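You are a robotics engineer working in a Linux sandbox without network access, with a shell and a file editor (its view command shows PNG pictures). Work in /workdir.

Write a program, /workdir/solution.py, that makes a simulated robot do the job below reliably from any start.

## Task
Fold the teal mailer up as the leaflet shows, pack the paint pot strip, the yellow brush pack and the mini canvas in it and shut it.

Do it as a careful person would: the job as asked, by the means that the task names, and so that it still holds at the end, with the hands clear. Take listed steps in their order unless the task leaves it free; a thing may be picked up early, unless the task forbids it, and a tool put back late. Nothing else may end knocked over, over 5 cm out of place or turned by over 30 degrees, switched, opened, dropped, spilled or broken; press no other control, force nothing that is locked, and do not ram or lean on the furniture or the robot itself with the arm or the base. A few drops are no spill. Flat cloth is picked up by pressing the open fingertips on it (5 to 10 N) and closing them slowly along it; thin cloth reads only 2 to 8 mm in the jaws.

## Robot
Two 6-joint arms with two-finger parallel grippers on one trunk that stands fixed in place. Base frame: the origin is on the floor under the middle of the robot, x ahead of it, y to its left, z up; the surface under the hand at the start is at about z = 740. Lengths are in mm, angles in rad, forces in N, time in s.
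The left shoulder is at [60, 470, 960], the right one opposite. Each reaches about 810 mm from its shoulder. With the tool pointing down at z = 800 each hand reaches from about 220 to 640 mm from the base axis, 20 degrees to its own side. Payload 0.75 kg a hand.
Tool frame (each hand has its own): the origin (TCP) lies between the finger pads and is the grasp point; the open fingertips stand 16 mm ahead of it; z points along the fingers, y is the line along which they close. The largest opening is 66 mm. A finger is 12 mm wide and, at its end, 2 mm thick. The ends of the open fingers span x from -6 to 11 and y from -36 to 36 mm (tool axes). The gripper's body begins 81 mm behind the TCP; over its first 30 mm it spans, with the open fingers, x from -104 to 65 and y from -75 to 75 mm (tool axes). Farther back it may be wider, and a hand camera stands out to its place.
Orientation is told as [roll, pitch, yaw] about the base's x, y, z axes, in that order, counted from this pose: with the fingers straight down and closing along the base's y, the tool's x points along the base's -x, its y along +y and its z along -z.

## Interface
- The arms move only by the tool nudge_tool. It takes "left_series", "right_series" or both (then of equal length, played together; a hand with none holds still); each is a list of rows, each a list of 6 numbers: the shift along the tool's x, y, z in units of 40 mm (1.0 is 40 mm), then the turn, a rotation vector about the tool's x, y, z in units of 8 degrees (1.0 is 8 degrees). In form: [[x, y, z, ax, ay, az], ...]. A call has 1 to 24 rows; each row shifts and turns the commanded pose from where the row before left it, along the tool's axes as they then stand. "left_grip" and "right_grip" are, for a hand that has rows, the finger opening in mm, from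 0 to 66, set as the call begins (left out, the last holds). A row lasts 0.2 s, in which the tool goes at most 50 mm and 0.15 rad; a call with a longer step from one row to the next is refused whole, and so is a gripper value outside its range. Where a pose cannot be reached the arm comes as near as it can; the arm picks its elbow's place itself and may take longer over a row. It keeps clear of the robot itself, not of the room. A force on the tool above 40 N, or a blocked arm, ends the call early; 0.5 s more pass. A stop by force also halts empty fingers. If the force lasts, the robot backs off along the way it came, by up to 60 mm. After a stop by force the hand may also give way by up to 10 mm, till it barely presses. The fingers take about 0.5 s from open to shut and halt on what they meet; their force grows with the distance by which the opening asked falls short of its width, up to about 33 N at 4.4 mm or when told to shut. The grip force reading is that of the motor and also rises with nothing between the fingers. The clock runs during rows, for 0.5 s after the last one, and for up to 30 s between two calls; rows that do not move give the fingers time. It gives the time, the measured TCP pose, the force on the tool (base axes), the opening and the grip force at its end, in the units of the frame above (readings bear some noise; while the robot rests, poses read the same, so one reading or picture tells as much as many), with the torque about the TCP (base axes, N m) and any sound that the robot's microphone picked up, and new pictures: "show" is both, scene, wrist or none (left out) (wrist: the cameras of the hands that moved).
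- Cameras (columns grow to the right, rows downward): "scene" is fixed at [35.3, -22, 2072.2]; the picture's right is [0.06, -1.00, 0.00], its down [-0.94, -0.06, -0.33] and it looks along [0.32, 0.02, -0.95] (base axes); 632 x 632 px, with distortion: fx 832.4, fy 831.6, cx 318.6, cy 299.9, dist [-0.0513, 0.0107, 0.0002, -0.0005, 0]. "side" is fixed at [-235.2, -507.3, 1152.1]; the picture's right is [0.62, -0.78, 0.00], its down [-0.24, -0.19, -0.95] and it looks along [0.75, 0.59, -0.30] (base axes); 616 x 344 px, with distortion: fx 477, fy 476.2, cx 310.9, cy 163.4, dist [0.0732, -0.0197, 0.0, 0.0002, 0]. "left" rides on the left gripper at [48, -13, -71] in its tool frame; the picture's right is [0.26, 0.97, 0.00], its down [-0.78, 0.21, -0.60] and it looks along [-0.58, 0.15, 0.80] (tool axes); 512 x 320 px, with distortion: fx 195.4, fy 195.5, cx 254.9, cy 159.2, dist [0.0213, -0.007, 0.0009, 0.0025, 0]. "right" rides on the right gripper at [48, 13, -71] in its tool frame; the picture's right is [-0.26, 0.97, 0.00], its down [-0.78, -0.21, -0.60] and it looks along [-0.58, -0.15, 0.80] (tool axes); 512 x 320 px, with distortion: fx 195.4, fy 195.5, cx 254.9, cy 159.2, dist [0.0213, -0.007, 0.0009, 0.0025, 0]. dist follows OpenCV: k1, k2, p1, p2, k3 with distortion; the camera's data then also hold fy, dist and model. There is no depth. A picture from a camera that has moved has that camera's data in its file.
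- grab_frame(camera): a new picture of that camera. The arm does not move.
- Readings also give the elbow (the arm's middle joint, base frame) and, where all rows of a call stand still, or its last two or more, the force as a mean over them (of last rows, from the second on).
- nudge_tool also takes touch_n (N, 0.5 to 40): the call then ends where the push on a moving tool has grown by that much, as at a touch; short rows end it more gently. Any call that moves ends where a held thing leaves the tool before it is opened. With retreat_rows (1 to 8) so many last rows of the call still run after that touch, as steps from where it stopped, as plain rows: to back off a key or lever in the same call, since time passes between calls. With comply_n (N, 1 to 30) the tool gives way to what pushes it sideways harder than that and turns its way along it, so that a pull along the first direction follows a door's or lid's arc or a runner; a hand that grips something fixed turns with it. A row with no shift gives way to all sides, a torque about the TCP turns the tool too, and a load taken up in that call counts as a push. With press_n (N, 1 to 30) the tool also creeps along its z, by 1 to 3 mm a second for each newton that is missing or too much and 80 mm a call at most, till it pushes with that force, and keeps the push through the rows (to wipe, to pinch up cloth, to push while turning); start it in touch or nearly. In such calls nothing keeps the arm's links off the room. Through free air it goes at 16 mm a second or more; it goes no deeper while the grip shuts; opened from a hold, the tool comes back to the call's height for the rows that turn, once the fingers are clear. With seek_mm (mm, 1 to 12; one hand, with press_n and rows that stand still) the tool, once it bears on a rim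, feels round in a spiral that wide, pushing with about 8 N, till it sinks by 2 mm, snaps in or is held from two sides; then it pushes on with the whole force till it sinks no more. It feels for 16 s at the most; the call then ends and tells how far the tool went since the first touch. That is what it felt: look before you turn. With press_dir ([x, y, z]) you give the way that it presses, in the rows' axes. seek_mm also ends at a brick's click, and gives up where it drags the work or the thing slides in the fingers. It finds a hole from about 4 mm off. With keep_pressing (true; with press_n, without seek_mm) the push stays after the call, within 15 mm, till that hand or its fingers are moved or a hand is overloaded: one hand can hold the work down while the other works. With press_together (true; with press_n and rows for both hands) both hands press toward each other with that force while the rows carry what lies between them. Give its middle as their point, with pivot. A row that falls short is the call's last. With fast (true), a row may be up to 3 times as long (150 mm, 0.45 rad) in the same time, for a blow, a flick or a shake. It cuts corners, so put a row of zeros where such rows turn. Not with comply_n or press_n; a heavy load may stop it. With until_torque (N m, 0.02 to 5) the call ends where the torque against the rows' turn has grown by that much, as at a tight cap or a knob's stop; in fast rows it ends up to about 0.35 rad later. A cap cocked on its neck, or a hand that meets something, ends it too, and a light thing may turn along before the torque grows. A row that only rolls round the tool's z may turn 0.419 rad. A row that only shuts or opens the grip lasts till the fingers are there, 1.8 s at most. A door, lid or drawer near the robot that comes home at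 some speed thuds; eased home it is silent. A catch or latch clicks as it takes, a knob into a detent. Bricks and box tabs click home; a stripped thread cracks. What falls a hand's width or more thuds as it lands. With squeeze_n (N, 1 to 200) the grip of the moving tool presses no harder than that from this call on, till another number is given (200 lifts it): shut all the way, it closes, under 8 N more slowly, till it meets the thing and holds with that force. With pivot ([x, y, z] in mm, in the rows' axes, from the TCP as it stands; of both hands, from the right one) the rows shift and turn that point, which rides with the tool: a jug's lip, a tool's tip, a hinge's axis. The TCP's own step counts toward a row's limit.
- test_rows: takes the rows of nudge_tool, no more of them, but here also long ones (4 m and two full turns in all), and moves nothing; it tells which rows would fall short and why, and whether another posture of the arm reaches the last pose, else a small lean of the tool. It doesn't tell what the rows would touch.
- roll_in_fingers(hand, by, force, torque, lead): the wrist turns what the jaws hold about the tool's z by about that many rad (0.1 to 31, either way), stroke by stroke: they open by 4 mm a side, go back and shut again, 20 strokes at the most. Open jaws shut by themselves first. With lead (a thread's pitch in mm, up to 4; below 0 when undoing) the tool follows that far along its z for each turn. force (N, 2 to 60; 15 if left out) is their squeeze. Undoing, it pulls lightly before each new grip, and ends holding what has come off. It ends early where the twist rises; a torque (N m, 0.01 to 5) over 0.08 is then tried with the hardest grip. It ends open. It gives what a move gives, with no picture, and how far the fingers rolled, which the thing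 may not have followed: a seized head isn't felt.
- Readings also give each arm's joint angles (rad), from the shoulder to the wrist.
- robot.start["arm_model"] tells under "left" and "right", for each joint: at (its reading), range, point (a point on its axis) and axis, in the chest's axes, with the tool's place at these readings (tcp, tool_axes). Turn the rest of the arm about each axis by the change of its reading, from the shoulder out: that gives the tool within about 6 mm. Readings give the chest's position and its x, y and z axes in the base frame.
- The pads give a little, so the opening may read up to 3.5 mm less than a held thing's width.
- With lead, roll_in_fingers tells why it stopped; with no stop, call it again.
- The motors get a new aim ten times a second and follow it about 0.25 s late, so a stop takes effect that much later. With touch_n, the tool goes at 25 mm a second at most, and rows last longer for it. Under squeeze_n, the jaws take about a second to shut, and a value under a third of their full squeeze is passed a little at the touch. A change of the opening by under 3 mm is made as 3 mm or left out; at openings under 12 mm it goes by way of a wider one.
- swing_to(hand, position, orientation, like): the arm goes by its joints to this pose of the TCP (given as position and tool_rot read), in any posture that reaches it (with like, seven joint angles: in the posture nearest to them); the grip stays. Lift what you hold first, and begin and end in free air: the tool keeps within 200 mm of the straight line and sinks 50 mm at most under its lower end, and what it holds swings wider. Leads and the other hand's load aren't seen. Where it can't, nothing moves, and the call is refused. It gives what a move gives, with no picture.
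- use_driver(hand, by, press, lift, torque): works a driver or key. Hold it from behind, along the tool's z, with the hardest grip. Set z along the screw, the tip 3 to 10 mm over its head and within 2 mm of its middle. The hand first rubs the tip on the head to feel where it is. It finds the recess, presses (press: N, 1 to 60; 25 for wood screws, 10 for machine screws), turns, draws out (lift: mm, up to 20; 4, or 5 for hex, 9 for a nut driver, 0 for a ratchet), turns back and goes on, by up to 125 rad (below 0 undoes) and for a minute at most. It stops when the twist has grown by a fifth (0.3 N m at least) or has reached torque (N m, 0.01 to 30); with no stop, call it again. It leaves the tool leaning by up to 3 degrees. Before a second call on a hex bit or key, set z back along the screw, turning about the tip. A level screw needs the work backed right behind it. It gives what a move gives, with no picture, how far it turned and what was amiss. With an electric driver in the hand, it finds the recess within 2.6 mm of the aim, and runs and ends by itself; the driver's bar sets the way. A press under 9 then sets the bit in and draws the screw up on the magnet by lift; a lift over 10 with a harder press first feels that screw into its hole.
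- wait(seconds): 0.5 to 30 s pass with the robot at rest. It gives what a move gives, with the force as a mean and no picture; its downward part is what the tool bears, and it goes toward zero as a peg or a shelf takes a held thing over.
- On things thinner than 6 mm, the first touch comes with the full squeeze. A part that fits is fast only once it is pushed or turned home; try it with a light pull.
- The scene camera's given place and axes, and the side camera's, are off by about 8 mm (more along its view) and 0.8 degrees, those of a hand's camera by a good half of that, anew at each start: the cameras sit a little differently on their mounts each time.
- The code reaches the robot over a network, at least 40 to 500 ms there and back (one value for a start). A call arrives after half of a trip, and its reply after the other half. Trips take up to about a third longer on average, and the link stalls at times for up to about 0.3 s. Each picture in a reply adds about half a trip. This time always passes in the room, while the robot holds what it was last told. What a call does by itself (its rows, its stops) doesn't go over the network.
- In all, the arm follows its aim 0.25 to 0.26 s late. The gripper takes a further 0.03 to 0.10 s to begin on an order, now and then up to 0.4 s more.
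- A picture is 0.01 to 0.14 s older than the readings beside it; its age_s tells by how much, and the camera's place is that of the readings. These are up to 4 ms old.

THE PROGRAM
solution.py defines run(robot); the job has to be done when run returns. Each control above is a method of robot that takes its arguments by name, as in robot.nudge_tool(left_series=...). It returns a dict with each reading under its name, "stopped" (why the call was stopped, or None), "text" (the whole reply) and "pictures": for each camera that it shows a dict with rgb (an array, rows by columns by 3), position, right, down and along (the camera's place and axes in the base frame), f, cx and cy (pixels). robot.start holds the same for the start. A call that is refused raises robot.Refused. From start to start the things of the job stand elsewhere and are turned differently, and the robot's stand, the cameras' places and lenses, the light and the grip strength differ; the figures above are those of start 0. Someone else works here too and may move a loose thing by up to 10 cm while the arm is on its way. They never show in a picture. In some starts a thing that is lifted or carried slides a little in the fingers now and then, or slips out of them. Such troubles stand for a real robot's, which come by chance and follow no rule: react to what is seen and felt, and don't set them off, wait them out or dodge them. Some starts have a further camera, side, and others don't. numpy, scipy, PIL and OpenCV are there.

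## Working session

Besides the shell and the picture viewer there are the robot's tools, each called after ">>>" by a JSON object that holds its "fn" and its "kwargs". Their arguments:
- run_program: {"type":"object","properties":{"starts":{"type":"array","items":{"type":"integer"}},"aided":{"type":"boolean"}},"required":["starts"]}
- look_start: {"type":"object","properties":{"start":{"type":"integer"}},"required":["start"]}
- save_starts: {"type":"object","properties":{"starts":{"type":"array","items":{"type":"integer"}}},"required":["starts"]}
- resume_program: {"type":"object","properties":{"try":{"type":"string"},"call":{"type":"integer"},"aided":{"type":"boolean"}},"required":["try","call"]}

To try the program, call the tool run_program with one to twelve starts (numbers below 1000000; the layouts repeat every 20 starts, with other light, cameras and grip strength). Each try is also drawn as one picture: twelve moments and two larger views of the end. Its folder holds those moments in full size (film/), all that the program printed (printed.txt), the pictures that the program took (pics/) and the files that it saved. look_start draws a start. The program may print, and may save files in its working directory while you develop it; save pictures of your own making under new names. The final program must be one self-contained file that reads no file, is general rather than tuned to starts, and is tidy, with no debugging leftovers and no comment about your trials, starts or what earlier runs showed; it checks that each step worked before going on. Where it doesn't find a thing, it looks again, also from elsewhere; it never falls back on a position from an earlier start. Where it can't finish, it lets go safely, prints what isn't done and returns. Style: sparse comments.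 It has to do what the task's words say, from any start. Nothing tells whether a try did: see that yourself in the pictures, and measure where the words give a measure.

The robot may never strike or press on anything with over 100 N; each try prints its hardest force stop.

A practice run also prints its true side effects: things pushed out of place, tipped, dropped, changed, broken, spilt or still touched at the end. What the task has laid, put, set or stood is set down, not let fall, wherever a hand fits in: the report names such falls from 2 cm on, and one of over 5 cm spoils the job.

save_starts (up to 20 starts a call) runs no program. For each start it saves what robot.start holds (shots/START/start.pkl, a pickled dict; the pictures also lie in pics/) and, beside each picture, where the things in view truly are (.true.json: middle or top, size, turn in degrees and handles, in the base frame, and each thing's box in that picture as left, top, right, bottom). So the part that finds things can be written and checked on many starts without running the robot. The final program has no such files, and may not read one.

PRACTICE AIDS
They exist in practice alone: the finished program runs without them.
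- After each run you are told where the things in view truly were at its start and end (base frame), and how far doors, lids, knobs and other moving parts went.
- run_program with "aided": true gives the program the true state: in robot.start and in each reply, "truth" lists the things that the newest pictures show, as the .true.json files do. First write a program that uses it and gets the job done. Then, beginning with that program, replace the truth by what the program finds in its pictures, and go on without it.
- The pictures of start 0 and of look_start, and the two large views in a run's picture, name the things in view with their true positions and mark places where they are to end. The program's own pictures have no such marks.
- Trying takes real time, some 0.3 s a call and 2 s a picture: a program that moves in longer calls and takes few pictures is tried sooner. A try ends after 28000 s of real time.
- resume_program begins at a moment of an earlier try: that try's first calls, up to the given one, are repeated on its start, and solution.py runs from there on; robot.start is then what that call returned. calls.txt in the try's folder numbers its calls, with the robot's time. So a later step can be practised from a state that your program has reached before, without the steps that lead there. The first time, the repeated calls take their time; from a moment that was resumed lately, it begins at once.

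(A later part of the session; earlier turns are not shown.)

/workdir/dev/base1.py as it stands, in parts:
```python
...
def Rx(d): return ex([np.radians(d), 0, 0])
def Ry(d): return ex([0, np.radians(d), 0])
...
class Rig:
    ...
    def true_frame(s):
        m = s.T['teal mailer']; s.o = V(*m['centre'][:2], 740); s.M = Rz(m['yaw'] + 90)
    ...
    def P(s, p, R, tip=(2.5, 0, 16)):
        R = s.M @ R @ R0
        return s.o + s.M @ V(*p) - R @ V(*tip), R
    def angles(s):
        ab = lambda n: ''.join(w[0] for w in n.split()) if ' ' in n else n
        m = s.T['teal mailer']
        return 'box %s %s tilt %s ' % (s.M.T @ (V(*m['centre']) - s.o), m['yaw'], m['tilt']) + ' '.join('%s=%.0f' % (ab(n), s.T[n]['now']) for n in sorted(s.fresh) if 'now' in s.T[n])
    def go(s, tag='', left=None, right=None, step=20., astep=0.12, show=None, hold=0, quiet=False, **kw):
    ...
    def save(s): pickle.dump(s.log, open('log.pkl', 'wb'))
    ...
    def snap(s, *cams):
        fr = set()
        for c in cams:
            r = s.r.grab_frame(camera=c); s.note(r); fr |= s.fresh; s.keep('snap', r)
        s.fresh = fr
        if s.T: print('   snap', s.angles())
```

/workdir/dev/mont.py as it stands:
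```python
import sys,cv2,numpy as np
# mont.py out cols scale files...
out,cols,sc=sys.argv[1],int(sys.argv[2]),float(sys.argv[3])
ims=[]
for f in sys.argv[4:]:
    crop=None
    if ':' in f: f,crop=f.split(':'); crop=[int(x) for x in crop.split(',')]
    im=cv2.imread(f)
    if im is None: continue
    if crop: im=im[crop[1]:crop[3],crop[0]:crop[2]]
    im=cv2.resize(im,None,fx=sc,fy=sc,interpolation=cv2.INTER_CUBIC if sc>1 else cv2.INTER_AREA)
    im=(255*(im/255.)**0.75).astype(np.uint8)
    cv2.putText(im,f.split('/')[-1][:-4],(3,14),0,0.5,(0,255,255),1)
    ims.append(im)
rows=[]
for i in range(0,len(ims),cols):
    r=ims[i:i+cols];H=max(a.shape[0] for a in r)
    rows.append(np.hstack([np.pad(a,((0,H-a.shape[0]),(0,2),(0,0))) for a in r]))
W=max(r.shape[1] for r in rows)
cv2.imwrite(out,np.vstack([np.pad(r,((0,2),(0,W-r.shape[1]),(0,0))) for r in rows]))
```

View /workdir/tmp/m.png

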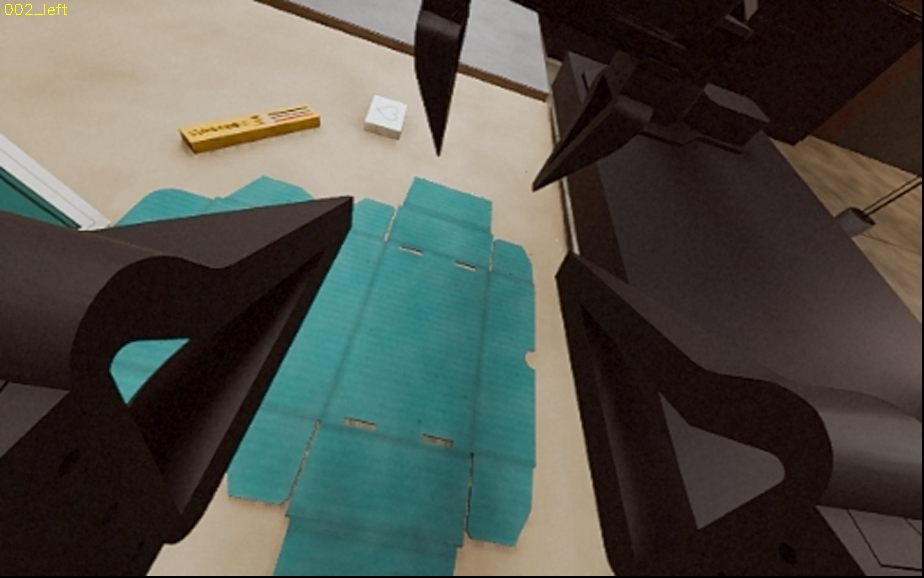

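```bash
cd /workdir/runs/003_start16/pics; python3 /workdir/dev/mont.py /workdir/tmp/m.png 2 4 004_side.png:220,20,420,220 007_side.png:220,20,420,220 006_left.png:150,0,350,110 010_left.png:150,0,350,110;  python3 /workdir/dev/mont.py /workdir/tmp/m2.png 2 1.5 002_right.png 009_right.png
```

```text
(no output)
```

View /workdir/tmp/m.png

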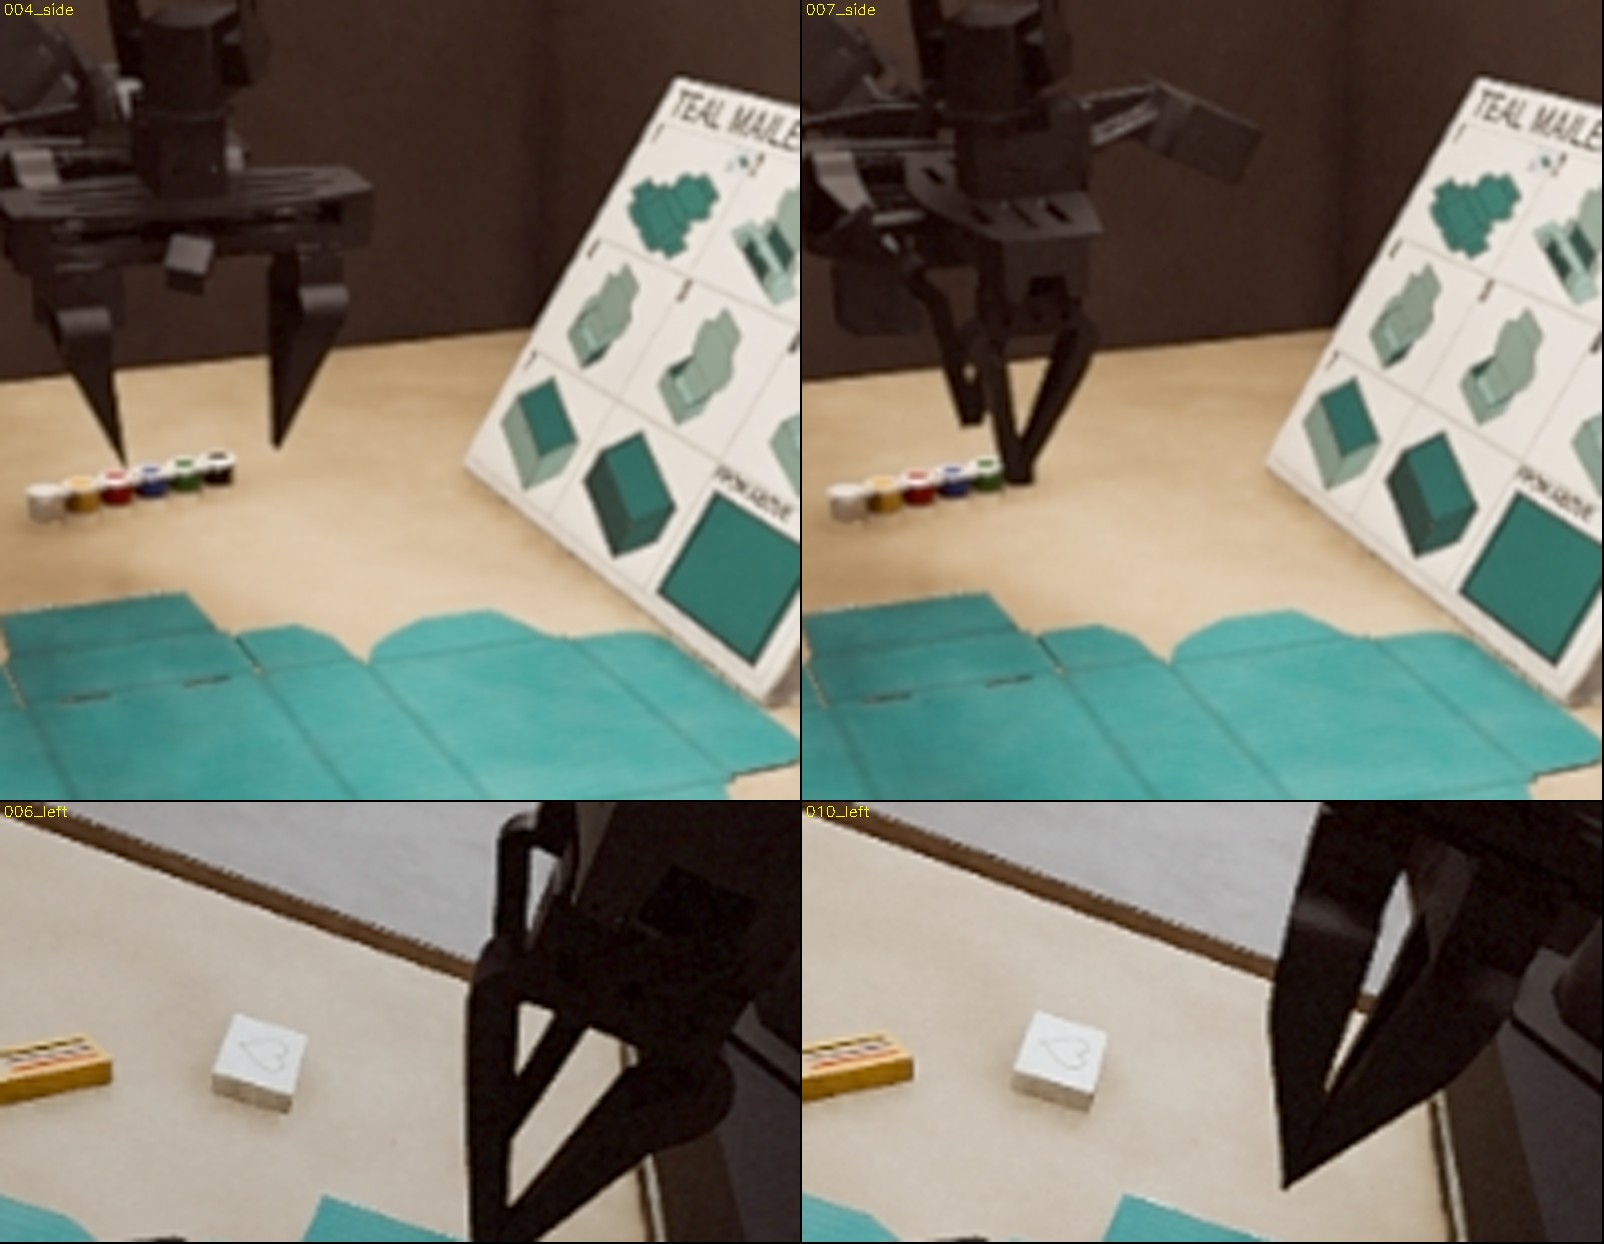

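```bash
cd /workdir/dev && cat > e3.py <<'E'
def run(robot):
    g = Rig(robot); g.true_frame(); P = g.P; I = np.eye(3)
    W = 30
    lo = (2.5, W / 2, 16)
    R = Rx(-45)
    g.go('a', left=P((0, 245, 60), R, lo), right=P((0, -60, 60), Rx(25)), right_grip=0, left_grip=W)
    g.go('b', left=P((0, 245, 15), R, lo), right=P((0, -60, -10), Rx(25)), hold=2, step=8)
    for z in (5, 0, -5, -9):
        g.go('z', left=P((0, 243, z), R, lo), hold=2)
    g.snap('scene', 'side', 'left')
    for v in (234, 228, 224, 220):
        g.go('v%d' % v, left=P((0, v, -7), R, lo), hold=2, step=3)
    g.snap('side', 'left')
    for v, z in ((219, 0), (218, 6), (217, 12), (214, 20), (208, 30)):
        g.go('v%d' % v, left=P((0, v, z), R, lo), hold=2, step=3)
    g.snap('side', 'left')
    for v, z in ((190, 45), (170, 55), (150, 60), (130, 60), (110, 60), (90, 60)):
        g.go('v%d' % v, left=P((0, v, z), R, lo), hold=2, step=5)
        g.snap('side')
    g.go('back', left=P((0, 240, 90), R, lo), hold=2, step=8)
    g.snap('side', 'scene')
    g.go('wait', left=g.cmd['left'], hold=23)
    g.go('wait', left=g.cmd['left'], hold=23)
    g.save()
E
cat base1.py e3.py > ../solution.py
```

```text
(no output)
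```

>>> {"fn": "run_program", "kwargs": {"starts": [16], "aided": true}}

```text
start 16: the program ran to its end; ended at 63 s after 39 calls; force stops 0; side effects: kit box is still touched; picture: runs/004_start16/film.png
truly, at the start (base frame, mm): teal mailer middle [350.0, -20.0, 741.0], turned -93.0 degrees; paint pot strip middle [442.0, 382.0, 749.0], turned 10.0 degrees; teal mailer inside top [354.0, -20.0, 743.0], turned -93.0 degrees; yellow brush pack middle [593.0, -249.0, 748.0], turned 50.0 degrees; mini canvas middle [454.0, -358.0, 748.0], turned 92.0 degrees; teal mailer left wall top middle [360.0, 146.0, 741.0], turned to 0.0 degrees (shut 90.0, open 0.0); teal mailer left inner wall middle [362.0, 178.0, 741.0], turned to 0.0 degrees (shut 90.0, open 0.0); teal mailer left outer wall middle [358.0, 113.0, 741.0], turned to 0.0 degrees (shut 90.0, open 0.0); teal mailer left back ear middle [447.0, 102.0, 741.0], turned to 0.0 degrees (shut 90.0, open 0.0); teal mailer left front ear middle [268.0, 112.0, 741.0], turned to -0.0 degrees (shut 90.0, open 0.0); teal mailer left lid wing middle [538.0, 83.0, 741.0], turned to 0.0 degrees (shut 90.0, open 0.0); teal mailer back wall middle [441.0, -25.0, 741.0], turned to -0.0 degrees (shut 90.0, open 0.0); teal mailer right wall top middle [341.0, -185.0, 741.0], turned to 0.0 degrees (shut 90.0, open 0.0); teal mailer right inner wall middle [339.0, -218.0, 741.0], turned to 0.0 degrees (shut 90.0, open 0.0); teal mailer right outer wall middle [343.0, -153.0, 741.0], turned to 0.0 degrees (shut 90.0, open 0.0); teal mailer right back ear middle [433.0, -152.0, 741.0], turned to 0.0 degrees (shut 90.0, open 0.0)
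truly, at the end (base frame, mm): teal mailer middle [354.0, -17.0, 741.0], turned -94.0 degrees; paint pot strip middle [442.0, 382.0, 749.0], turned 10.0 degrees; teal mailer inside top [358.0, -17.0, 743.0], turned -94.0 degrees; yellow brush pack middle [593.0, -249.0, 748.0], turned 50.0 degrees; mini canvas middle [454.0, -358.0, 748.0], turned 92.0 degrees; teal mailer right outer wall middle [344.0, -150.0, 741.0], turned to 0.0 degrees (shut 90.0, open 0.0); teal mailer right wall top middle [342.0, -182.0, 742.0], turned to -0.0 degrees (shut 90.0, open 0.0); teal mailer right back ear middle [434.0, -151.0, 742.0], turned to 0.0 degrees (shut 90.0, open 0.0); teal mailer back wall middle [445.0, -24.0, 741.0], turned to 0.0 degrees (shut 90.0, open 0.0); teal mailer left inner wall middle [368.0, 175.0, 759.0], turned to 33.4 degrees (shut 90.0, open 0.0); teal mailer right front ear middle [255.0, -137.0, 742.0], turned to 0.0 degrees (shut 90.0, open 0.0); teal mailer front wall middle [264.0, -10.0, 742.0], turned to 0.1 degrees (shut 90.0, open 0.0); teal mailer right inner wall middle [339.0, -215.0, 742.0], turned to -0.0 degrees (shut 90.0, open 0.0); teal mailer left wall top middle [366.0, 148.0, 742.0], turned to 2.0 degrees (shut 90.0, open 0.0); teal mailer left outer wall middle [364.0, 116.0, 741.0], turned to -0.0 degrees (shut 90.0, open 0.0); teal mailer right lid wing middle [527.0, -144.0, 741.0], turned to 0.0 degrees (shut 90.0, open 0.0)
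truly, parts that move: teal mailer left wall top turns from 90 (shut) to 0 (open) degrees: 0 at the start, 0 to 14.8 on the way, 2 at the end; teal mailer left inner wall turns from 90 (shut) to 0 (open) degrees: 0 at the start, 0 to 68.3 on the way, 33.4 at the end; teal mailer left outer wall turns from 90 (shut) to 0 (open) degrees: 0 at the start, -0.1 to 2.3 on the way, -0 at the end; teal mailer left back ear turns from 90 (shut) to 0 (open) degrees: 0 at the start, 0 to 0 on the way, 0 at the end; teal mailer left front ear turns from 90 (shut) to 0 (open) degrees: -0 at the start, -0 to -0 on the way, -0 at the end; teal mailer left lid wing turns from 90 (shut) to 0 (open) degrees: 0 at the start, 0 to 0 on the way, 0 at the end; teal mailer back wall turns from 90 (shut) to 0 (open) degrees: -0 at the start, -0 to -0 on the way, 0 at the end; teal mailer right wall top turns from 90 (shut) to 0 (open) degrees: 0 at the start, 0 to 0 on the way, -0 at the end
=-0 row=0 rwt=-0
   snap box [3.9 2.2 1. ] -94.0 tilt 0 bw=0 fw=0 lbe=0 liw=12 low=2 lwt=12 rbe=0 rfe=0 riw=-0 row=0 rwt=-0
16 v190 L tip [  6.9 189.6  55.6] err [ 6.6 10.3 -0. ] F [-1.9  8.3  4.1] w 29.9 |  box [3.9 2.2 1. ] -94.0 tilt 0 bw=0 fw=0 lbe=0 liw=42 low=-0 lwt=15 rbe=0 rfe=0 riw=-0 row=0 rwt=-0
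   snap box [3.9 2.2 1. ] -94.0 tilt 0 bw=0 fw=0 lbe=0 liw=42 low=-0 lwt=15 rbe=0 rfe=0 riw=-0 row=0 rwt=-0
17 v170 L tip [  5.8 165.8  65. ] err [ 5.6  6.5 -0.6] F [0.6 3.4 0.7] w 29.9 |  box [3.9 2.2 1. ] -94.0 tilt 0 bw=0 fw=0 lbe=0 liw=68 low=-0 lwt=14 rbe=0 rfe=0 riw=-0 row=0 rwt=-0
   snap box [3.9 2.2 1. ] -94.0 tilt 0 bw=0 fw=0 lbe=0 liw=68 low=-0 lwt=14 rbe=0 rfe=0 riw=-0 row=0 rwt=-0
18 v150 L tip [ -0.3 142.7  70.5] err [-0.3  3.3 -0.1] F [-2.1  1.8 -0.5] w 29.9 |  box [3.9 2.2 1. ] -94.0 tilt 0 bw=0 fw=0 lbe=0 lfe=-0 liw=33 low=0 lwt=2 rbe=0 rfe=0 row=0 rwt=-0
   snap box [3.9 2.2 1. ] -94.0 tilt 0 bw=0 fw=0 lbe=0 lfe=-0 liw=33 low=0 lwt=2 rbe=0 rfe=0 row=0 rwt=-0
19 v130 L tip [ -0.3 122.8  74.6] err [-0.3  3.5  4. ] F [-3.   2.7  1.9] w 29.9 |  box [3.9 2.2 1. ] -94.0 tilt 0 bw=0 fw=0 lbe=0 lfe=-0 liw=33 low=0 lwt=2 rbe=0 rfe=0 row=0 rwt=-0
   snap box [3.9 2.2 1. ] -94.0 tilt 0 bw=0 fw=0 lbe=0 lfe=-0 liw=33 low=0 lwt=2 rbe=0 rfe=0 row=0 rwt=-0
20 v110 L tip [  1.2 103.5  74.5] err [1.1 4.1 3.9] F [-3.   2.7  1.2] w 29.9 |  box [3.8 3.2 1. ] -94.0 tilt 0 bw=0 fw=0 lbe=0 liw=33 low=0 lwt=2 rbe=0 rfe=0 riw=-0 row=0 rwt=-0
   snap box [3.8 3.2 1. ] -94.0 tilt 0 bw=0 fw=0 lbe=0 liw=33 low=0 lwt=2 rbe=0 rfe=0 riw=-0 row=0 rwt=-0
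21 v90 L tip [ 0.6 82.8 72.9] err [0.6 3.5 2.3] F [-3.5  3.1  1.5] w 29.9 |  box [3.8 3.2 1. ] -94.0 tilt 0 bw=0 fw=0 lbe=0 liw=33 low=0 lwt=2 rbe=0 rfe=0 riw=-0 row=0 rwt=-0
   snap box [3.8 3.2 1. ] -94.0 tilt 0 bw=0 fw=0 lbe=0 liw=33 low=0 lwt=2 rbe=0 rfe=0 riw=-0 row=0 rwt=-0
22 back L tip [  0.  227.1  99.8] err [ 0.1 -2.2 -0.9] F [ 3.6 -1.7 -2.5] w 29.9 |  box [3.8 3.2 1. ] -94.0 tilt 0 bw=0 fw=0 liw=33 low=0 lwt=2 rbe=0 rfe=0 riw=-0 rlw=0 row=0 rwt=-0
   snap box [3.8 3.2 1. ] -94.0 tilt 0 bw=0 fw=0 liw=33 low=0 lwt=2 rbe=0 rfe=0 riw=-0 rlw=0 row=0 rwt=-0
23 wait L tip [ -0.4 227.6 100.1] err [-0.3 -1.8 -0.6] F [ 2.7 -1.4 -2.2] w 29.9 |  box [3.8 3.2 1. ] -94.0 tilt 0 bw=0 fw=0 liw=33 low=0 lwt=2 rbe=0 rfe=0 riw=-0 rlw=0 row=0 rwt=-0
24 wait L tip [ -0.5 228.1 100.4] err [-0.4 -1.3 -0.3] F [ 2.3 -1.1 -1.9] w 29.9 |  box [3.8 3.2 1. ] -94.0 tilt 0 bw=0 fw=0 liw=33 low=-0 lwt=2 rbe=0 rfe=0 riw=-0 rlw=0 row=0 rwt=-0
```

```bash
cd /workdir/runs/004_start16; ls . pics | grep png | tr '\n' ' '; cut -c1-200 printed.txt | grep -v snap | head -16 | sed 's/bw=.*liw/liw/';cd pics; python3 /workdir/dev/mont.py /workdir/tmp/m.png 3 1.3 $(ls *_left.png | tail -n +2) $(for f in $(ls *_side.png | sed -n '3,8p'); do echo $f:120,60,480,260; done)
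```

```text
film.png 000_left.png 000_right.png 000_scene.png 000_side.png 009_scene.png 010_side.png 011_left.png 017_side.png 018_left.png 026_side.png 027_left.png 029_side.png 032_side.png 034_side.png 036_side.png 039_side.png 041_side.png 045_side.png 046_scene.png 1 a L tip [  2.4 230.7  77.4] err [ 2.2 -3.6  6.8] F [ 0.6 -0.6  1.5] w 29.9 | R tip [  5.8 -58.4  67.3] err [5.6 1.5 7.3] F [0.9 0.  1.8] w 0.0 |  box [0. 0. 1.] -93.0 tilt 0 liw=0 l
2 b L tip [ -0.5 230.8  29.2] err [-0.5 -3.5  3.5] F [-3.   0.7  2. ] w 29.9 | R tip [  5.1 -57.9   0.3] err [ 5.   2.  10.2] F [-3.3 -5.6 11.2] w 0.0 |  box [0.9 1.1 1. ] -93.0 tilt 0 bw=0 fw=0 lbe=0
3 z L tip [ -0.  230.6  20.1] err [-0.1 -1.6  4.4] F [-2.5  1.3  2.3] w 29.9 |  box [0.9 2.  1. ] -93.0 tilt 0 liw=-0 low=0 lwt=-0 rbe=0 rfe=0 riw=-0 row=0 rwt=-0
4 z L tip [ -0.5 230.8  15.1] err [-0.6 -1.5  4.4] F [-2.8  1.4  2.7] w 29.9 |  box [0.9 2.  1. ] -93.0 tilt 0 liw=-0 low=0 lwt=-0 rbe=0 rfe=0 riw=-0 row=0 rwt=-0
5 z L tip [ -0.7 230.9  10.7] err [-0.7 -1.4  5. ] F [-2.4  1.2  2.5] w 29.9 |  box [0.9 2.  1. ] -93.0 tilt 0 liw=-0 low=0 lwt=-0 rbe=0 rfe=0 riw=-0 row=0 rwt=-0
6 z L tip [ -0.2 230.4   7. ] err [-0.3 -1.9  5.3] F [-3.1  1.9  3.4] w 29.9 |  box [0.9 2.  1. ] -93.0 tilt 0 liw=-0 low=0 lwt=-0 rbe=0 rfe=0 riw=-0 row=0 rwt=-0
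7 v234 L tip [  0.7 222.2   7.8] err [ 0.7 -1.1  4.1] F [-3.   2.6  2.7] w 29.9 |  box [1.8 3.1 1. ] -93.0 tilt 0 liw=-0 low=0 lwt=-0 rbe=0 rfe=0 riw=-0 row=0 rwt=-0
8 v228 L tip [ -0.5 216.8   7.8] err [-0.5 -0.5  4.1] F [-2.8  1.4  2.2] w 29.9 |  box [1.8 3.1 1. ] -93.0 tilt 0 liw=-0 low=0 lwt=-0 rbe=0 rfe=0 riw=-0 row=0 rwt=-0
9 v224 L tip [  1.  216.2   8. ] err [0.9 2.9 4.3] F [-5.6  5.9  5.3] w 30.2 |  box [1.8 3.1 1. ] -94.0 tilt 0 liw=0 low=-0 lwt=-0 rbe=0 rfe=0 riw=-0 row=0 rwt=-0
10 v220 L tip [  3.6 215.6   7.8] err [3.4 6.3 4.1] F [-6.4  9.4  7.8] w 30.4 |  box [2.9 2.2 1. ] -94.0 tilt 0 liw=0 low=-0 lwt=-0 rbe=0 rfe=0 riw=-0 row=0 rwt=-0
11 v219 L tip [  4.1 215.7   7.7] err [ 3.9  7.3 -2.9] F [ 0.9  5.3 -1.4] w 30.4 |  box [2.9 2.2 1. ] -94.0 tilt 0 liw=0 low=0 lwt=-0 rbe=0 rfe=0 riw=-0 row=0 rwt=-0
12 v218 L tip [  4.1 215.6  12.2] err [ 4.   8.2 -4.4] F [ 1.3  4.6 -3.5] w 30.7 |  box [2.9 2.2 1. ] -94.0 tilt 0 liw=1 low=1 lwt=1 rbe=0 rfe=0 riw=-0 row=0 rwt=-0
13 v217 L tip [  4.9 214.9  17.7] err [ 4.8  8.5 -4.9] F [ 1.8  5.5 -3.1] w 30.9 |  box [2.9 2.2 1. ] -94.0 tilt 0 liw=3 low=2 lwt=3 rbe=0 rfe=0 riw=-0 row=0 rwt=-0
14 v214 L tip [  6.4 212.9  26.8] err [ 6.2  9.6 -3.8] F [ 2.   5.8 -3. ] w 30.9 |  box [3.9 2.2 1. ] -94.0 tilt 0 liw=7 low=2 lwt=7 rbe=0 rfe=0 riw=-0 row=0 rwt=-0
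15 v208 L tip [  6.6 208.9  37.2] err [ 6.4 11.6 -3.4] F [ 1.2  7.1 -1.9] w 30.7 |  box [3.9 2.2 1. ] -94.0 tilt 0 liw=12 low=2 lwt=12 rbe=0 rfe=0 riw=-0 row=0 rwt=-0
16 v190 L tip [  6.9 189.6  55.6] err [ 6.6 10.3 -0. ] F [-1.9  8.3  4.1] w 29.9 |  box [3.9 2.2 1. ] -94.0 tilt 0 liw=42 low=-0 lwt=15 rbe=0 rfe=0 riw=-0 row=0 rwt=-0
```

View /workdir/tmp/m.png

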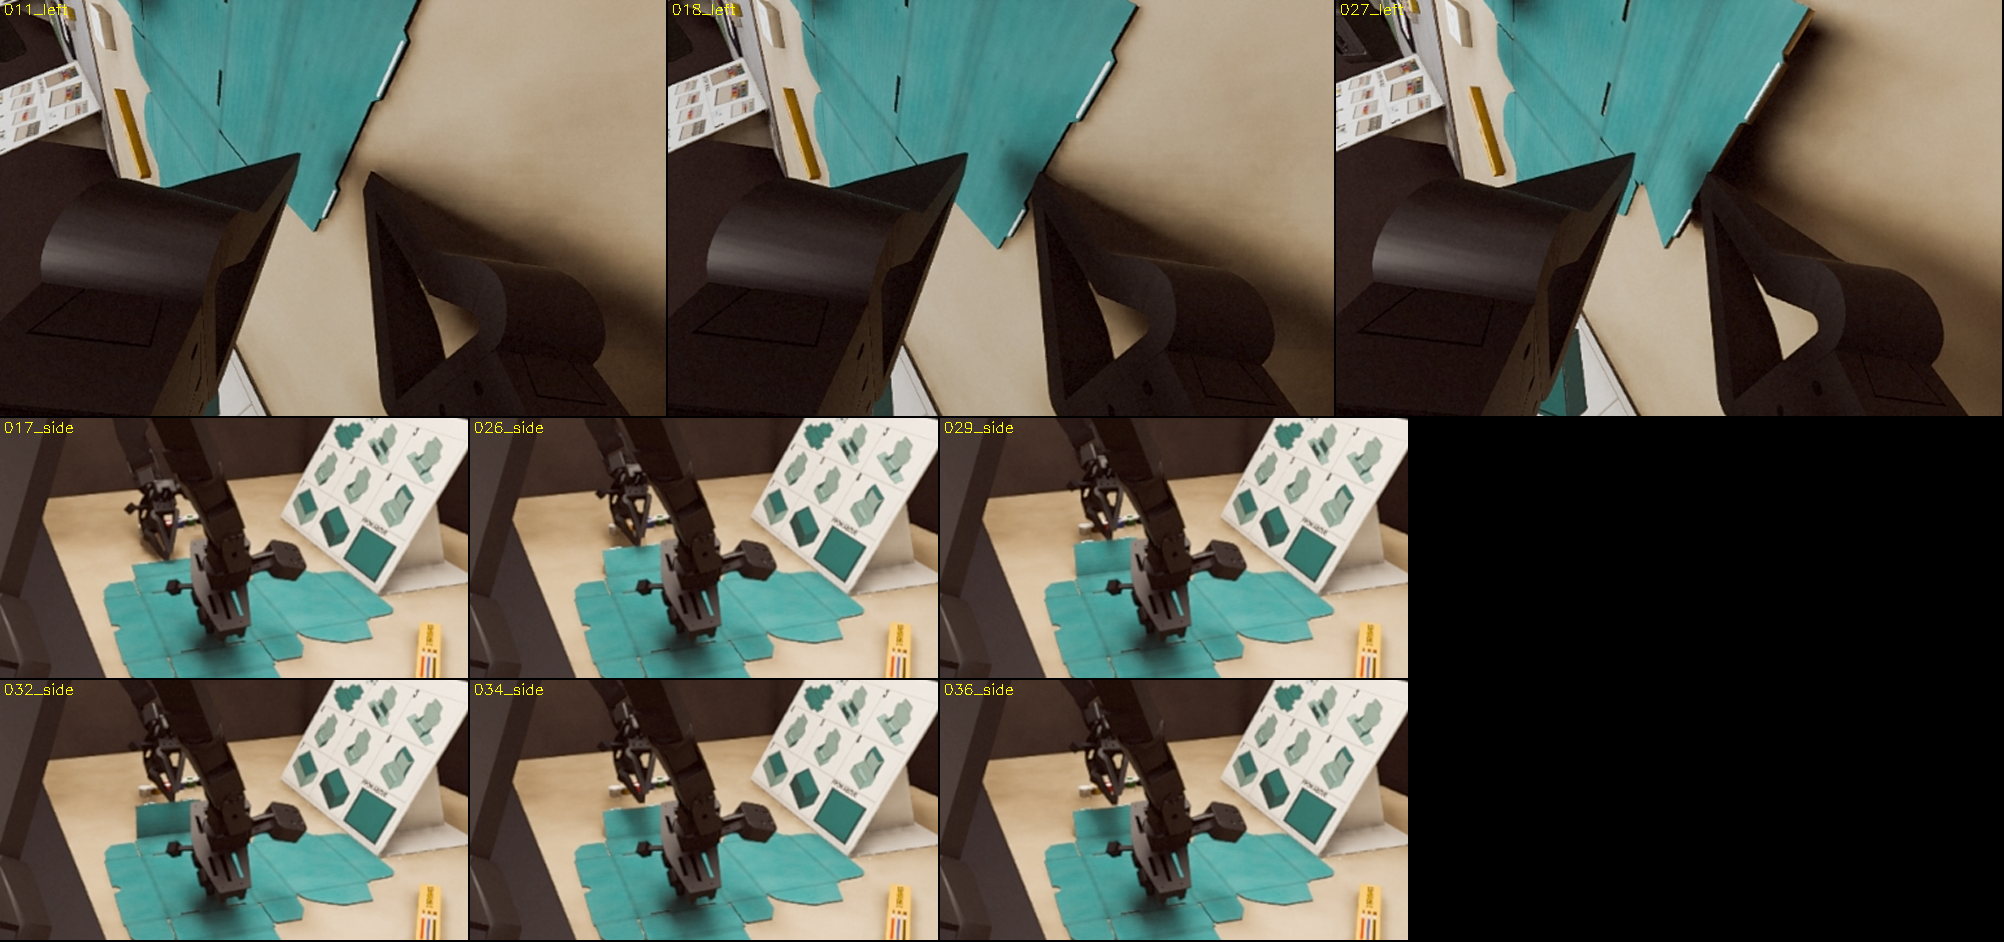

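```bash
cd /workdir/dev && sed -i "s/        return 'box %s %s tilt %s ' % (s.M.T @ (V(\*m\['centre'\]) - s.o), m\['yaw'\], m\['tilt'\]) + ' '.join('%s=%.0f' % (ab(n), s.T\[n\]\['now'\]) for n in sorted(s.fresh) if 'now' in s.T\[n\])/        return 'box %s %s t%s ' % (s.M.T @ (V(*m['centre']) - s.o), m['yaw'], m['tilt']) + ' '.join('%s=%.0f' % (ab(n), s.T[n]['now']) for n in sorted(s.fresh) if abs(s.T[n].get('now', 0)) > 0.9)/" base1.py && cat > e4.py <<'E'
def run(robot):
    g = Rig(robot); g.true_frame(); P = g.P; I = np.eye(3)
    W = 0
    lo = (2.5, 15, 16)
    R = Rx(-45)
    def lift(u, v0, L, top=62):
        g.go('a', left=P((u, v0 + L + 14, 30), R, lo), left_grip=30, quiet=True)
        g.go('a', left=P((u, v0 + L + 14, -9), R, lo), step=8, hold=1)
        g.go('in', left=P((u, v0 + L - 7, -8), R, lo), step=4, hold=1)
        g.go('arc', left=[P((u, v0 + (L - 8) * np.cos(a), 1 + (L - 8) * np.sin(a)), R, lo) for a in np.radians(np.linspace(0, top, 9))], step=4, hold=1)
        g.go('off', left=P((u, v0 + L + 14, 70), R, lo), step=15, hold=1)
    g.go('a', left=P((-88, 200, 80), R, lo), right=P((-20, -20, 60), Rx(30)), right_grip=0, left_grip=30)
    g.go('b', right=P((-20, -20, -10), Rx(30)), hold=2, step=8)
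    g.snap('scene')
    lift(-86, 100, 55)
    g.snap('left')
    g.go('a', left=P((-86, 170, 12), R), left_grip=0)
    for v in (115, 100, 90, 80, 70, 60):
        g.go('v%d' % v, left=[P((-86, 120, 18), R), P((-86, v, 25), R)], hold=2, step=6)
        g.go('rel', left=P((-86, 150, 20), R), hold=2, step=10)
    g.go('flat', left=[P((-86, 65, 25), R), P((-86, 65, -2), R)], hold=2, step=6)
    g.go('rel', left=[P((-86, 80, 25), R), P((-86, 150, 20), R)], hold=2, step=10)
    g.go('up', left=P((0, 200, 100), R))
    g.go('up', right=P((0, -20, 40), Rx(30)))
    g.go('a', left=P((180, 200, 80), R, lo), right=P((140, -50, 40), Rx(35) @ Ry(-15)))
    g.go('b', right=P((140, -50, -10), Rx(35) @ Ry(-15)), hold=2, step=8)
    g.snap('scene')
    lift(195, 92, 50)
    g.snap('left', 'side')
    g.go('up', right=[P((140, -50, 40), Rx(35) @ Ry(-15)), P((0, -20, 40), Rx(30)), P((0, -20, -10), Rx(30))], step=12)
    g.go('a', left=P((185, 160, 5), R), left_grip=0)
    g.go('a', left=P((185, 110, 0), R))
    for a in (10, 20, 30, 40, 50):
        a = np.radians(a)
        g.go('lid', left=P((61 + 110 * np.cos(a), 95, 110 * np.sin(a)), R), step=6, hold=1)
        g.snap('side', 'scene')
    g.save()
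E
cat base1.py e4.py > ../solution.py
```

```text
(no output)
```

>>> {"fn": "run_program", "kwargs": {"starts": [16], "aided": true}}

```text
start 16: the program ran to its end; ended at 112 s after 54 calls; force stops 1, the hardest at 42 N; side effects: none; picture: runs/005_start16/film.png
truly, at the start (base frame, mm): teal mailer middle [350.0, -20.0, 741.0], turned -93.0 degrees; paint pot strip middle [442.0, 382.0, 749.0], turned 10.0 degrees; teal mailer inside top [354.0, -20.0, 743.0], turned -93.0 degrees; yellow brush pack middle [593.0, -249.0, 748.0], turned 50.0 degrees; mini canvas middle [454.0, -358.0, 748.0], turned 92.0 degrees; teal mailer left wall top middle [360.0, 146.0, 741.0], turned to 0.0 degrees (shut 90.0, open 0.0); teal mailer left inner wall middle [362.0, 178.0, 741.0], turned to 0.0 degrees (shut 90.0, open 0.0); teal mailer left outer wall middle [358.0, 113.0, 741.0], turned to 0.0 degrees (shut 90.0, open 0.0); teal mailer left back ear middle [447.0, 102.0, 741.0], turned to 0.0 degrees (shut 90.0, open 0.0); teal mailer left front ear middle [268.0, 112.0, 741.0], turned to -0.0 degrees (shut 90.0, open 0.0); teal mailer left lid wing middle [538.0, 83.0, 741.0], turned to 0.0 degrees (shut 90.0, open 0.0); teal mailer back wall middle [441.0, -25.0, 741.0], turned to -0.0 degrees (shut 90.0, open 0.0); teal mailer right wall top middle [341.0, -185.0, 741.0], turned to 0.0 degrees (shut 90.0, open 0.0); teal mailer right inner wall middle [339.0, -218.0, 741.0], turned to 0.0 degrees (shut 90.0, open 0.0); teal mailer right outer wall middle [343.0, -153.0, 741.0], turned to 0.0 degrees (shut 90.0, open 0.0); teal mailer right back ear middle [433.0, -152.0, 741.0], turned to 0.0 degrees (shut 90.0, open 0.0)
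truly, at the end (base frame, mm): teal mailer middle [351.0, -23.0, 742.0], turned -94.0 degrees; paint pot strip middle [442.0, 382.0, 749.0], turned 10.0 degrees; teal mailer inside top [355.0, -24.0, 743.0], turned -94.0 degrees; yellow brush pack middle [593.0, -249.0, 748.0], turned 50.0 degrees; mini canvas middle [454.0, -358.0, 748.0], turned 92.0 degrees; teal mailer back wall middle [442.0, -29.0, 742.0], turned to -0.0 degrees (shut 90.0, open 0.0); teal mailer left lid wing middle [540.0, 78.0, 742.0], turned to 0.0 degrees (shut 90.0, open 0.0); teal mailer left back ear middle [449.0, 98.0, 742.0], turned to 0.0 degrees (shut 90.0, open 0.0); teal mailer front wall middle [260.0, -17.0, 742.0], turned to 0.0 degrees (shut 90.0, open 0.0); teal mailer right outer wall middle [342.0, -156.0, 742.0], turned to 0.0 degrees (shut 90.0, open 0.0); teal mailer right back ear middle [432.0, -156.0, 742.0], turned to 0.0 degrees (shut 90.0, open 0.0); teal mailer right wall top middle [340.0, -189.0, 742.0], turned to 0.0 degrees (shut 90.0, open 0.0); teal mailer right front ear middle [253.0, -144.0, 742.0], turned to 0.0 degrees (shut 90.0, open 0.0); teal mailer lid middle [531.0, -35.0, 742.0], turned to 0.0 degrees (shut 90.0, open 0.0); teal mailer left outer wall middle [359.0, 109.0, 742.0], turned to 0.0 degrees (shut 90.0, open 0.0); teal mailer left wall top middle [362.0, 142.0, 742.0], turned to -0.0 degrees (shut 90.0, open 0.0)
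truly, parts that move: teal mailer left wall top turns from 90 (shut) to 0 (open) degrees: 0 at the start, 0 to 0 on the way, -0 at the end; teal mailer left inner wall turns from 90 (shut) to 0 (open) degrees: 0 at the start, 0 to 0 on the way, -0 at the end; teal mailer left outer wall turns from 90 (shut) to 0 (open) degrees: 0 at the start, 0 to 0 on the way, 0 at the end; teal mailer left back ear turns from 90 (shut) to 0 (open) degrees: 0 at the start, 0 to 0 on the way, 0 at the end; teal mailer left front ear turns from 90 (shut) to 0 (open) degrees: -0 at the start, -0 to -0 on the way, 0 at the end; teal mailer left lid wing turns from 90 (shut) to 0 (open) degrees: 0 at the start, 0 to 0 on the way, 0 at the end; teal mailer back wall turns from 90 (shut) to 0 (open) degrees: -0 at the start, -0 to -0 on the way, -0 at the end; teal mailer right wall top turns from 90 (shut) to 0 (open) degrees: 0 at the start, 0 to 0 on the way, 0 at the end
9 1.2 1. ] -93.0 t0 
20 rel L tip [-87.5 149.1  14. ] err [-1.4 -1.  -5.9] F [ 2.  -2.6 -3.3] w 0.0 |  box [2.9 1.2 1. ] -93.0 t0 
21 flat L tip [-84.1  67.5  -1.3] err [1.8 2.5 0.8] F [-1.8  2.8  4.7] w 0.0 |  box [2.9 1.2 1. ] -93.0 t0 
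22 rel L tip [-87.5 148.5  13.5] err [-1.5 -1.6 -6.4] F [ 2.3 -2.3 -3.4] w 0.0 |  box [2.9 1.2 1. ] -93.0 t0 
23 up L tip [ -7.3 198.9  89.4] err [ -7.   -1.2 -10.6] F [-0.6 -0.4 -3.3] w 0.0 |  box [2.9 1.2 1. ] -93.0 t0 
24 up R tip [ -1.2 -20.4  39.6] err [-1.1 -0.3 -0.4] F [-0.4 -0.4 -3.1] w 0.0 |  box [3.  0.2 2. ] -93.0 t0 
25 a L tip [173.2 186.5  85. ] err [-6.6 -2.9 -5.6] F [-5.4  1.6  1. ] w 0.0 | R tip [138.4 -48.7  53.2] err [-1.6  1.2 13.1] F [-3.9 -1.5  2.3] w 0.0 |  box [3.  0.2 2. ] -93.0 t0 
26 b R tip [140.8 -46.9   3.1] err [ 0.7  2.9 13. ] F [-3.1 -2.1  3. ] w 0.0 |  box [3.  0.2 2. ] -93.0 t0 
   snap box [3.  0.2 2. ] -93.0 t0 
28 a L tip [193.4 148.    4.1] err [-1.6  2.7  2.4] F [-11.6   6.9  10.1] w 29.4 |  box [3.  0.2 2. ] -93.0 t0 
29 in L tip [204.  140.7   4.3] err [ 8.7 16.4  1.7] F [-9.2  8.7  8. ] w 29.9 |  box [3.  0.2 2. ] -93.0 t0 
30 arc L tip [189.6 107.3  26.8] err [ -5.1   6.  -21.8] F [-1.5  1.5 -3.4] w 29.9 |  box [ 2.2 -2.9  2. ] -94.0 t0 
31 off L tip [190.3 143.9  63.4] err [ -4.5  -1.6 -17.2] F [ 7.  -2.7 -4.2] w 29.9 |  box [ 2.2 -2.9  2. ] -94.0 t0 
   snap box [ 2.2 -2.9  2. ] -94.0 t0 
32 up R tip [  7.9 -17.8   5.9] err [ 7.6  1.9 15.7] F [-0.8 -0.1  1.5] w 0.0 |  box [ 1.2 -2.9  2. ] -94.0 t0 
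33 a L tip [184.  155.    6.6] err [-1.  -4.9  1.5] F [ 1.2 -1.4  2.4] w 0.0 |  box [ 1.2 -2.9  2. ] -94.0 t0 
34 a L tip [182.1 111.7  -3.3] err [-2.8  1.7 -3.3] F [-6.3  3.4  2.3] w 0.0 |  box [ 1.2 -2.9  2. ] -94.0 t0 
35 lid L tip [167.   99.8   2.1] err [ -2.1   4.7 -16.9] F [ 7.3 -3.1 -4.2] w 0.0 |  box [ 1.2 -2.9  2. ] -94.0 t0 
   snap box [ 1.2 -2.9  2. ] -94.0 t0 
36 lid L tip [163.7  98.7  21.1] err [ -0.6   3.6 -16.4] F [ 7.1 -2.5 -3.3] w 0.0 |  box [ 1.2 -2.9  2. ] -94.0 t0 
   snap box [ 1.2 -2.9  2. ] -94.0 t0 
37 lid L tip [156.7  99.1  38.8] err [  0.6   4.  -16.1] F [ 6.2 -2.5 -3.5] w 0.0 |  box [ 1.2 -2.9  2. ] -94.0 t0 
   snap box [ 1.2 -2.9  2. ] -94.0 t0 
38 lid L tip [145.   99.2  55.9] err [ -0.1   4.1 -14.7] F [ 6.7 -3.4 -2.3] w 0.0 |  box [ 1.2 -2.9  2. ] -94.0 t0 
   snap box [ 1.2 -2.9  2. ] -94.0 t0 
39 lid L tip [131.5  99.3  70.1] err [ -0.    4.2 -14.1] F [ 6.7 -2.8 -2.5] w 0.0 |  box [ 1.2 -2.9  2. ] -94.0 t0 
   snap box [ 1.2 -2.9  2. ] -94.0 t0
```

```bash
cd /workdir/runs/005_start16; cut -c1-220 printed.txt | head -14; cd pics;  ls *_left.png; python3 /workdir/dev/mont.py /workdir/tmp/m.png 3 1 $(ls *_left.png | tail -n +2) 
```

```text
1 a L tip [-86.9 184.8  96.9] err [ 1.  -4.5  6.2] F [ 0.4 -1.   1.9] w 29.9 | R tip [-15.2 -19.6  64.7] err [4.6 0.4 4.7] F [ 0.4 -0.7  1.8] w 0.0 |  box [0. 0. 1.] -93.0 t0 
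2 b R tip [-15.3 -18.    0.9] err [ 4.6  1.8 10.8] F [-3.1 -6.5 11.7] w 0.0 |  box [0.9 2.  1. ] -93.0 t0 
   snap box [0.9 2.  1. ] -93.0 t0 
4 a L tip [-83.6 158.4   7.8] err [2.3 0.1 6.1] F [-6.9 12.  17.5] w 29.6 |  box [1.8 3.1 1. ] -93.0 t0 
STOP stopped in row 5 (left hand): the force on the tool passed its limit at 42 N (the readings are from after the stop); the commanded pose is now the measured one | 
5 in L tip [-83.1 157.9   8.1] err [0. 0. 0.] F [1.1 0.4 2.1] w 29.9 |  box [1.8 4.1 2. ] -93.0 t0 
6 arc L tip [-89.  117.7  44.8] err [-3.   6.1 -8.1] F [-1.   0.8 -2.4] w 29.9 |  box [2.9 1.2 1. ] -93.0 t0 
7 off L tip [-87.1 158.4  76.9] err [-1.1 -0.1 -3.6] F [ 2.3 -3.2 -3.4] w 29.9 |  box [2.9 1.2 1. ] -93.0 t0 
   snap box [2.9 1.2 1. ] -93.0 t0 
8 a L tip [-87.7 169.4  13.8] err [-1.7 -0.6  1.9] F [-1.4  0.3  3. ] w 0.0 |  box [2.9 1.2 1. ] -93.0 t0 
9 v115 L tip [-87.9 120.7  18.4] err [-1.8  5.6 -6.5] F [-0.5  1.5 -2.2] w 0.0 |  box [2.9 1.2 1. ] -93.0 t0 
10 rel L tip [-87.3 148.5  14.9] err [-1.2 -1.6 -5. ] F [ 2.4 -2.4 -3.3] w 0.0 |  box [2.9 1.2 1. ] -93.0 t0 
11 v100 L tip [-85.  103.5  23.6] err [ 1.   3.4 -1.3] F [-1.8  2.3  1.2] w 0.0 |  box [2.9 1.2 1. ] -93.0 t0 
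12 rel L tip [-86.8 148.9  14.8] err [-0.7 -1.2 -5.1] F [ 1.7 -2.4 -3.7] w 0.0 |  box [2.9 1.2 1. ] -93.0 t0 
000_left.png
012_left.png
049_left.png
```

```bash
cd /workdir/runs/005_start16/pics; python3 /workdir/dev/mont.py /workdir/tmp/m.png 3 1.2 012_left.png 049_left.png 050_side.png
```

```text
(no output)
```

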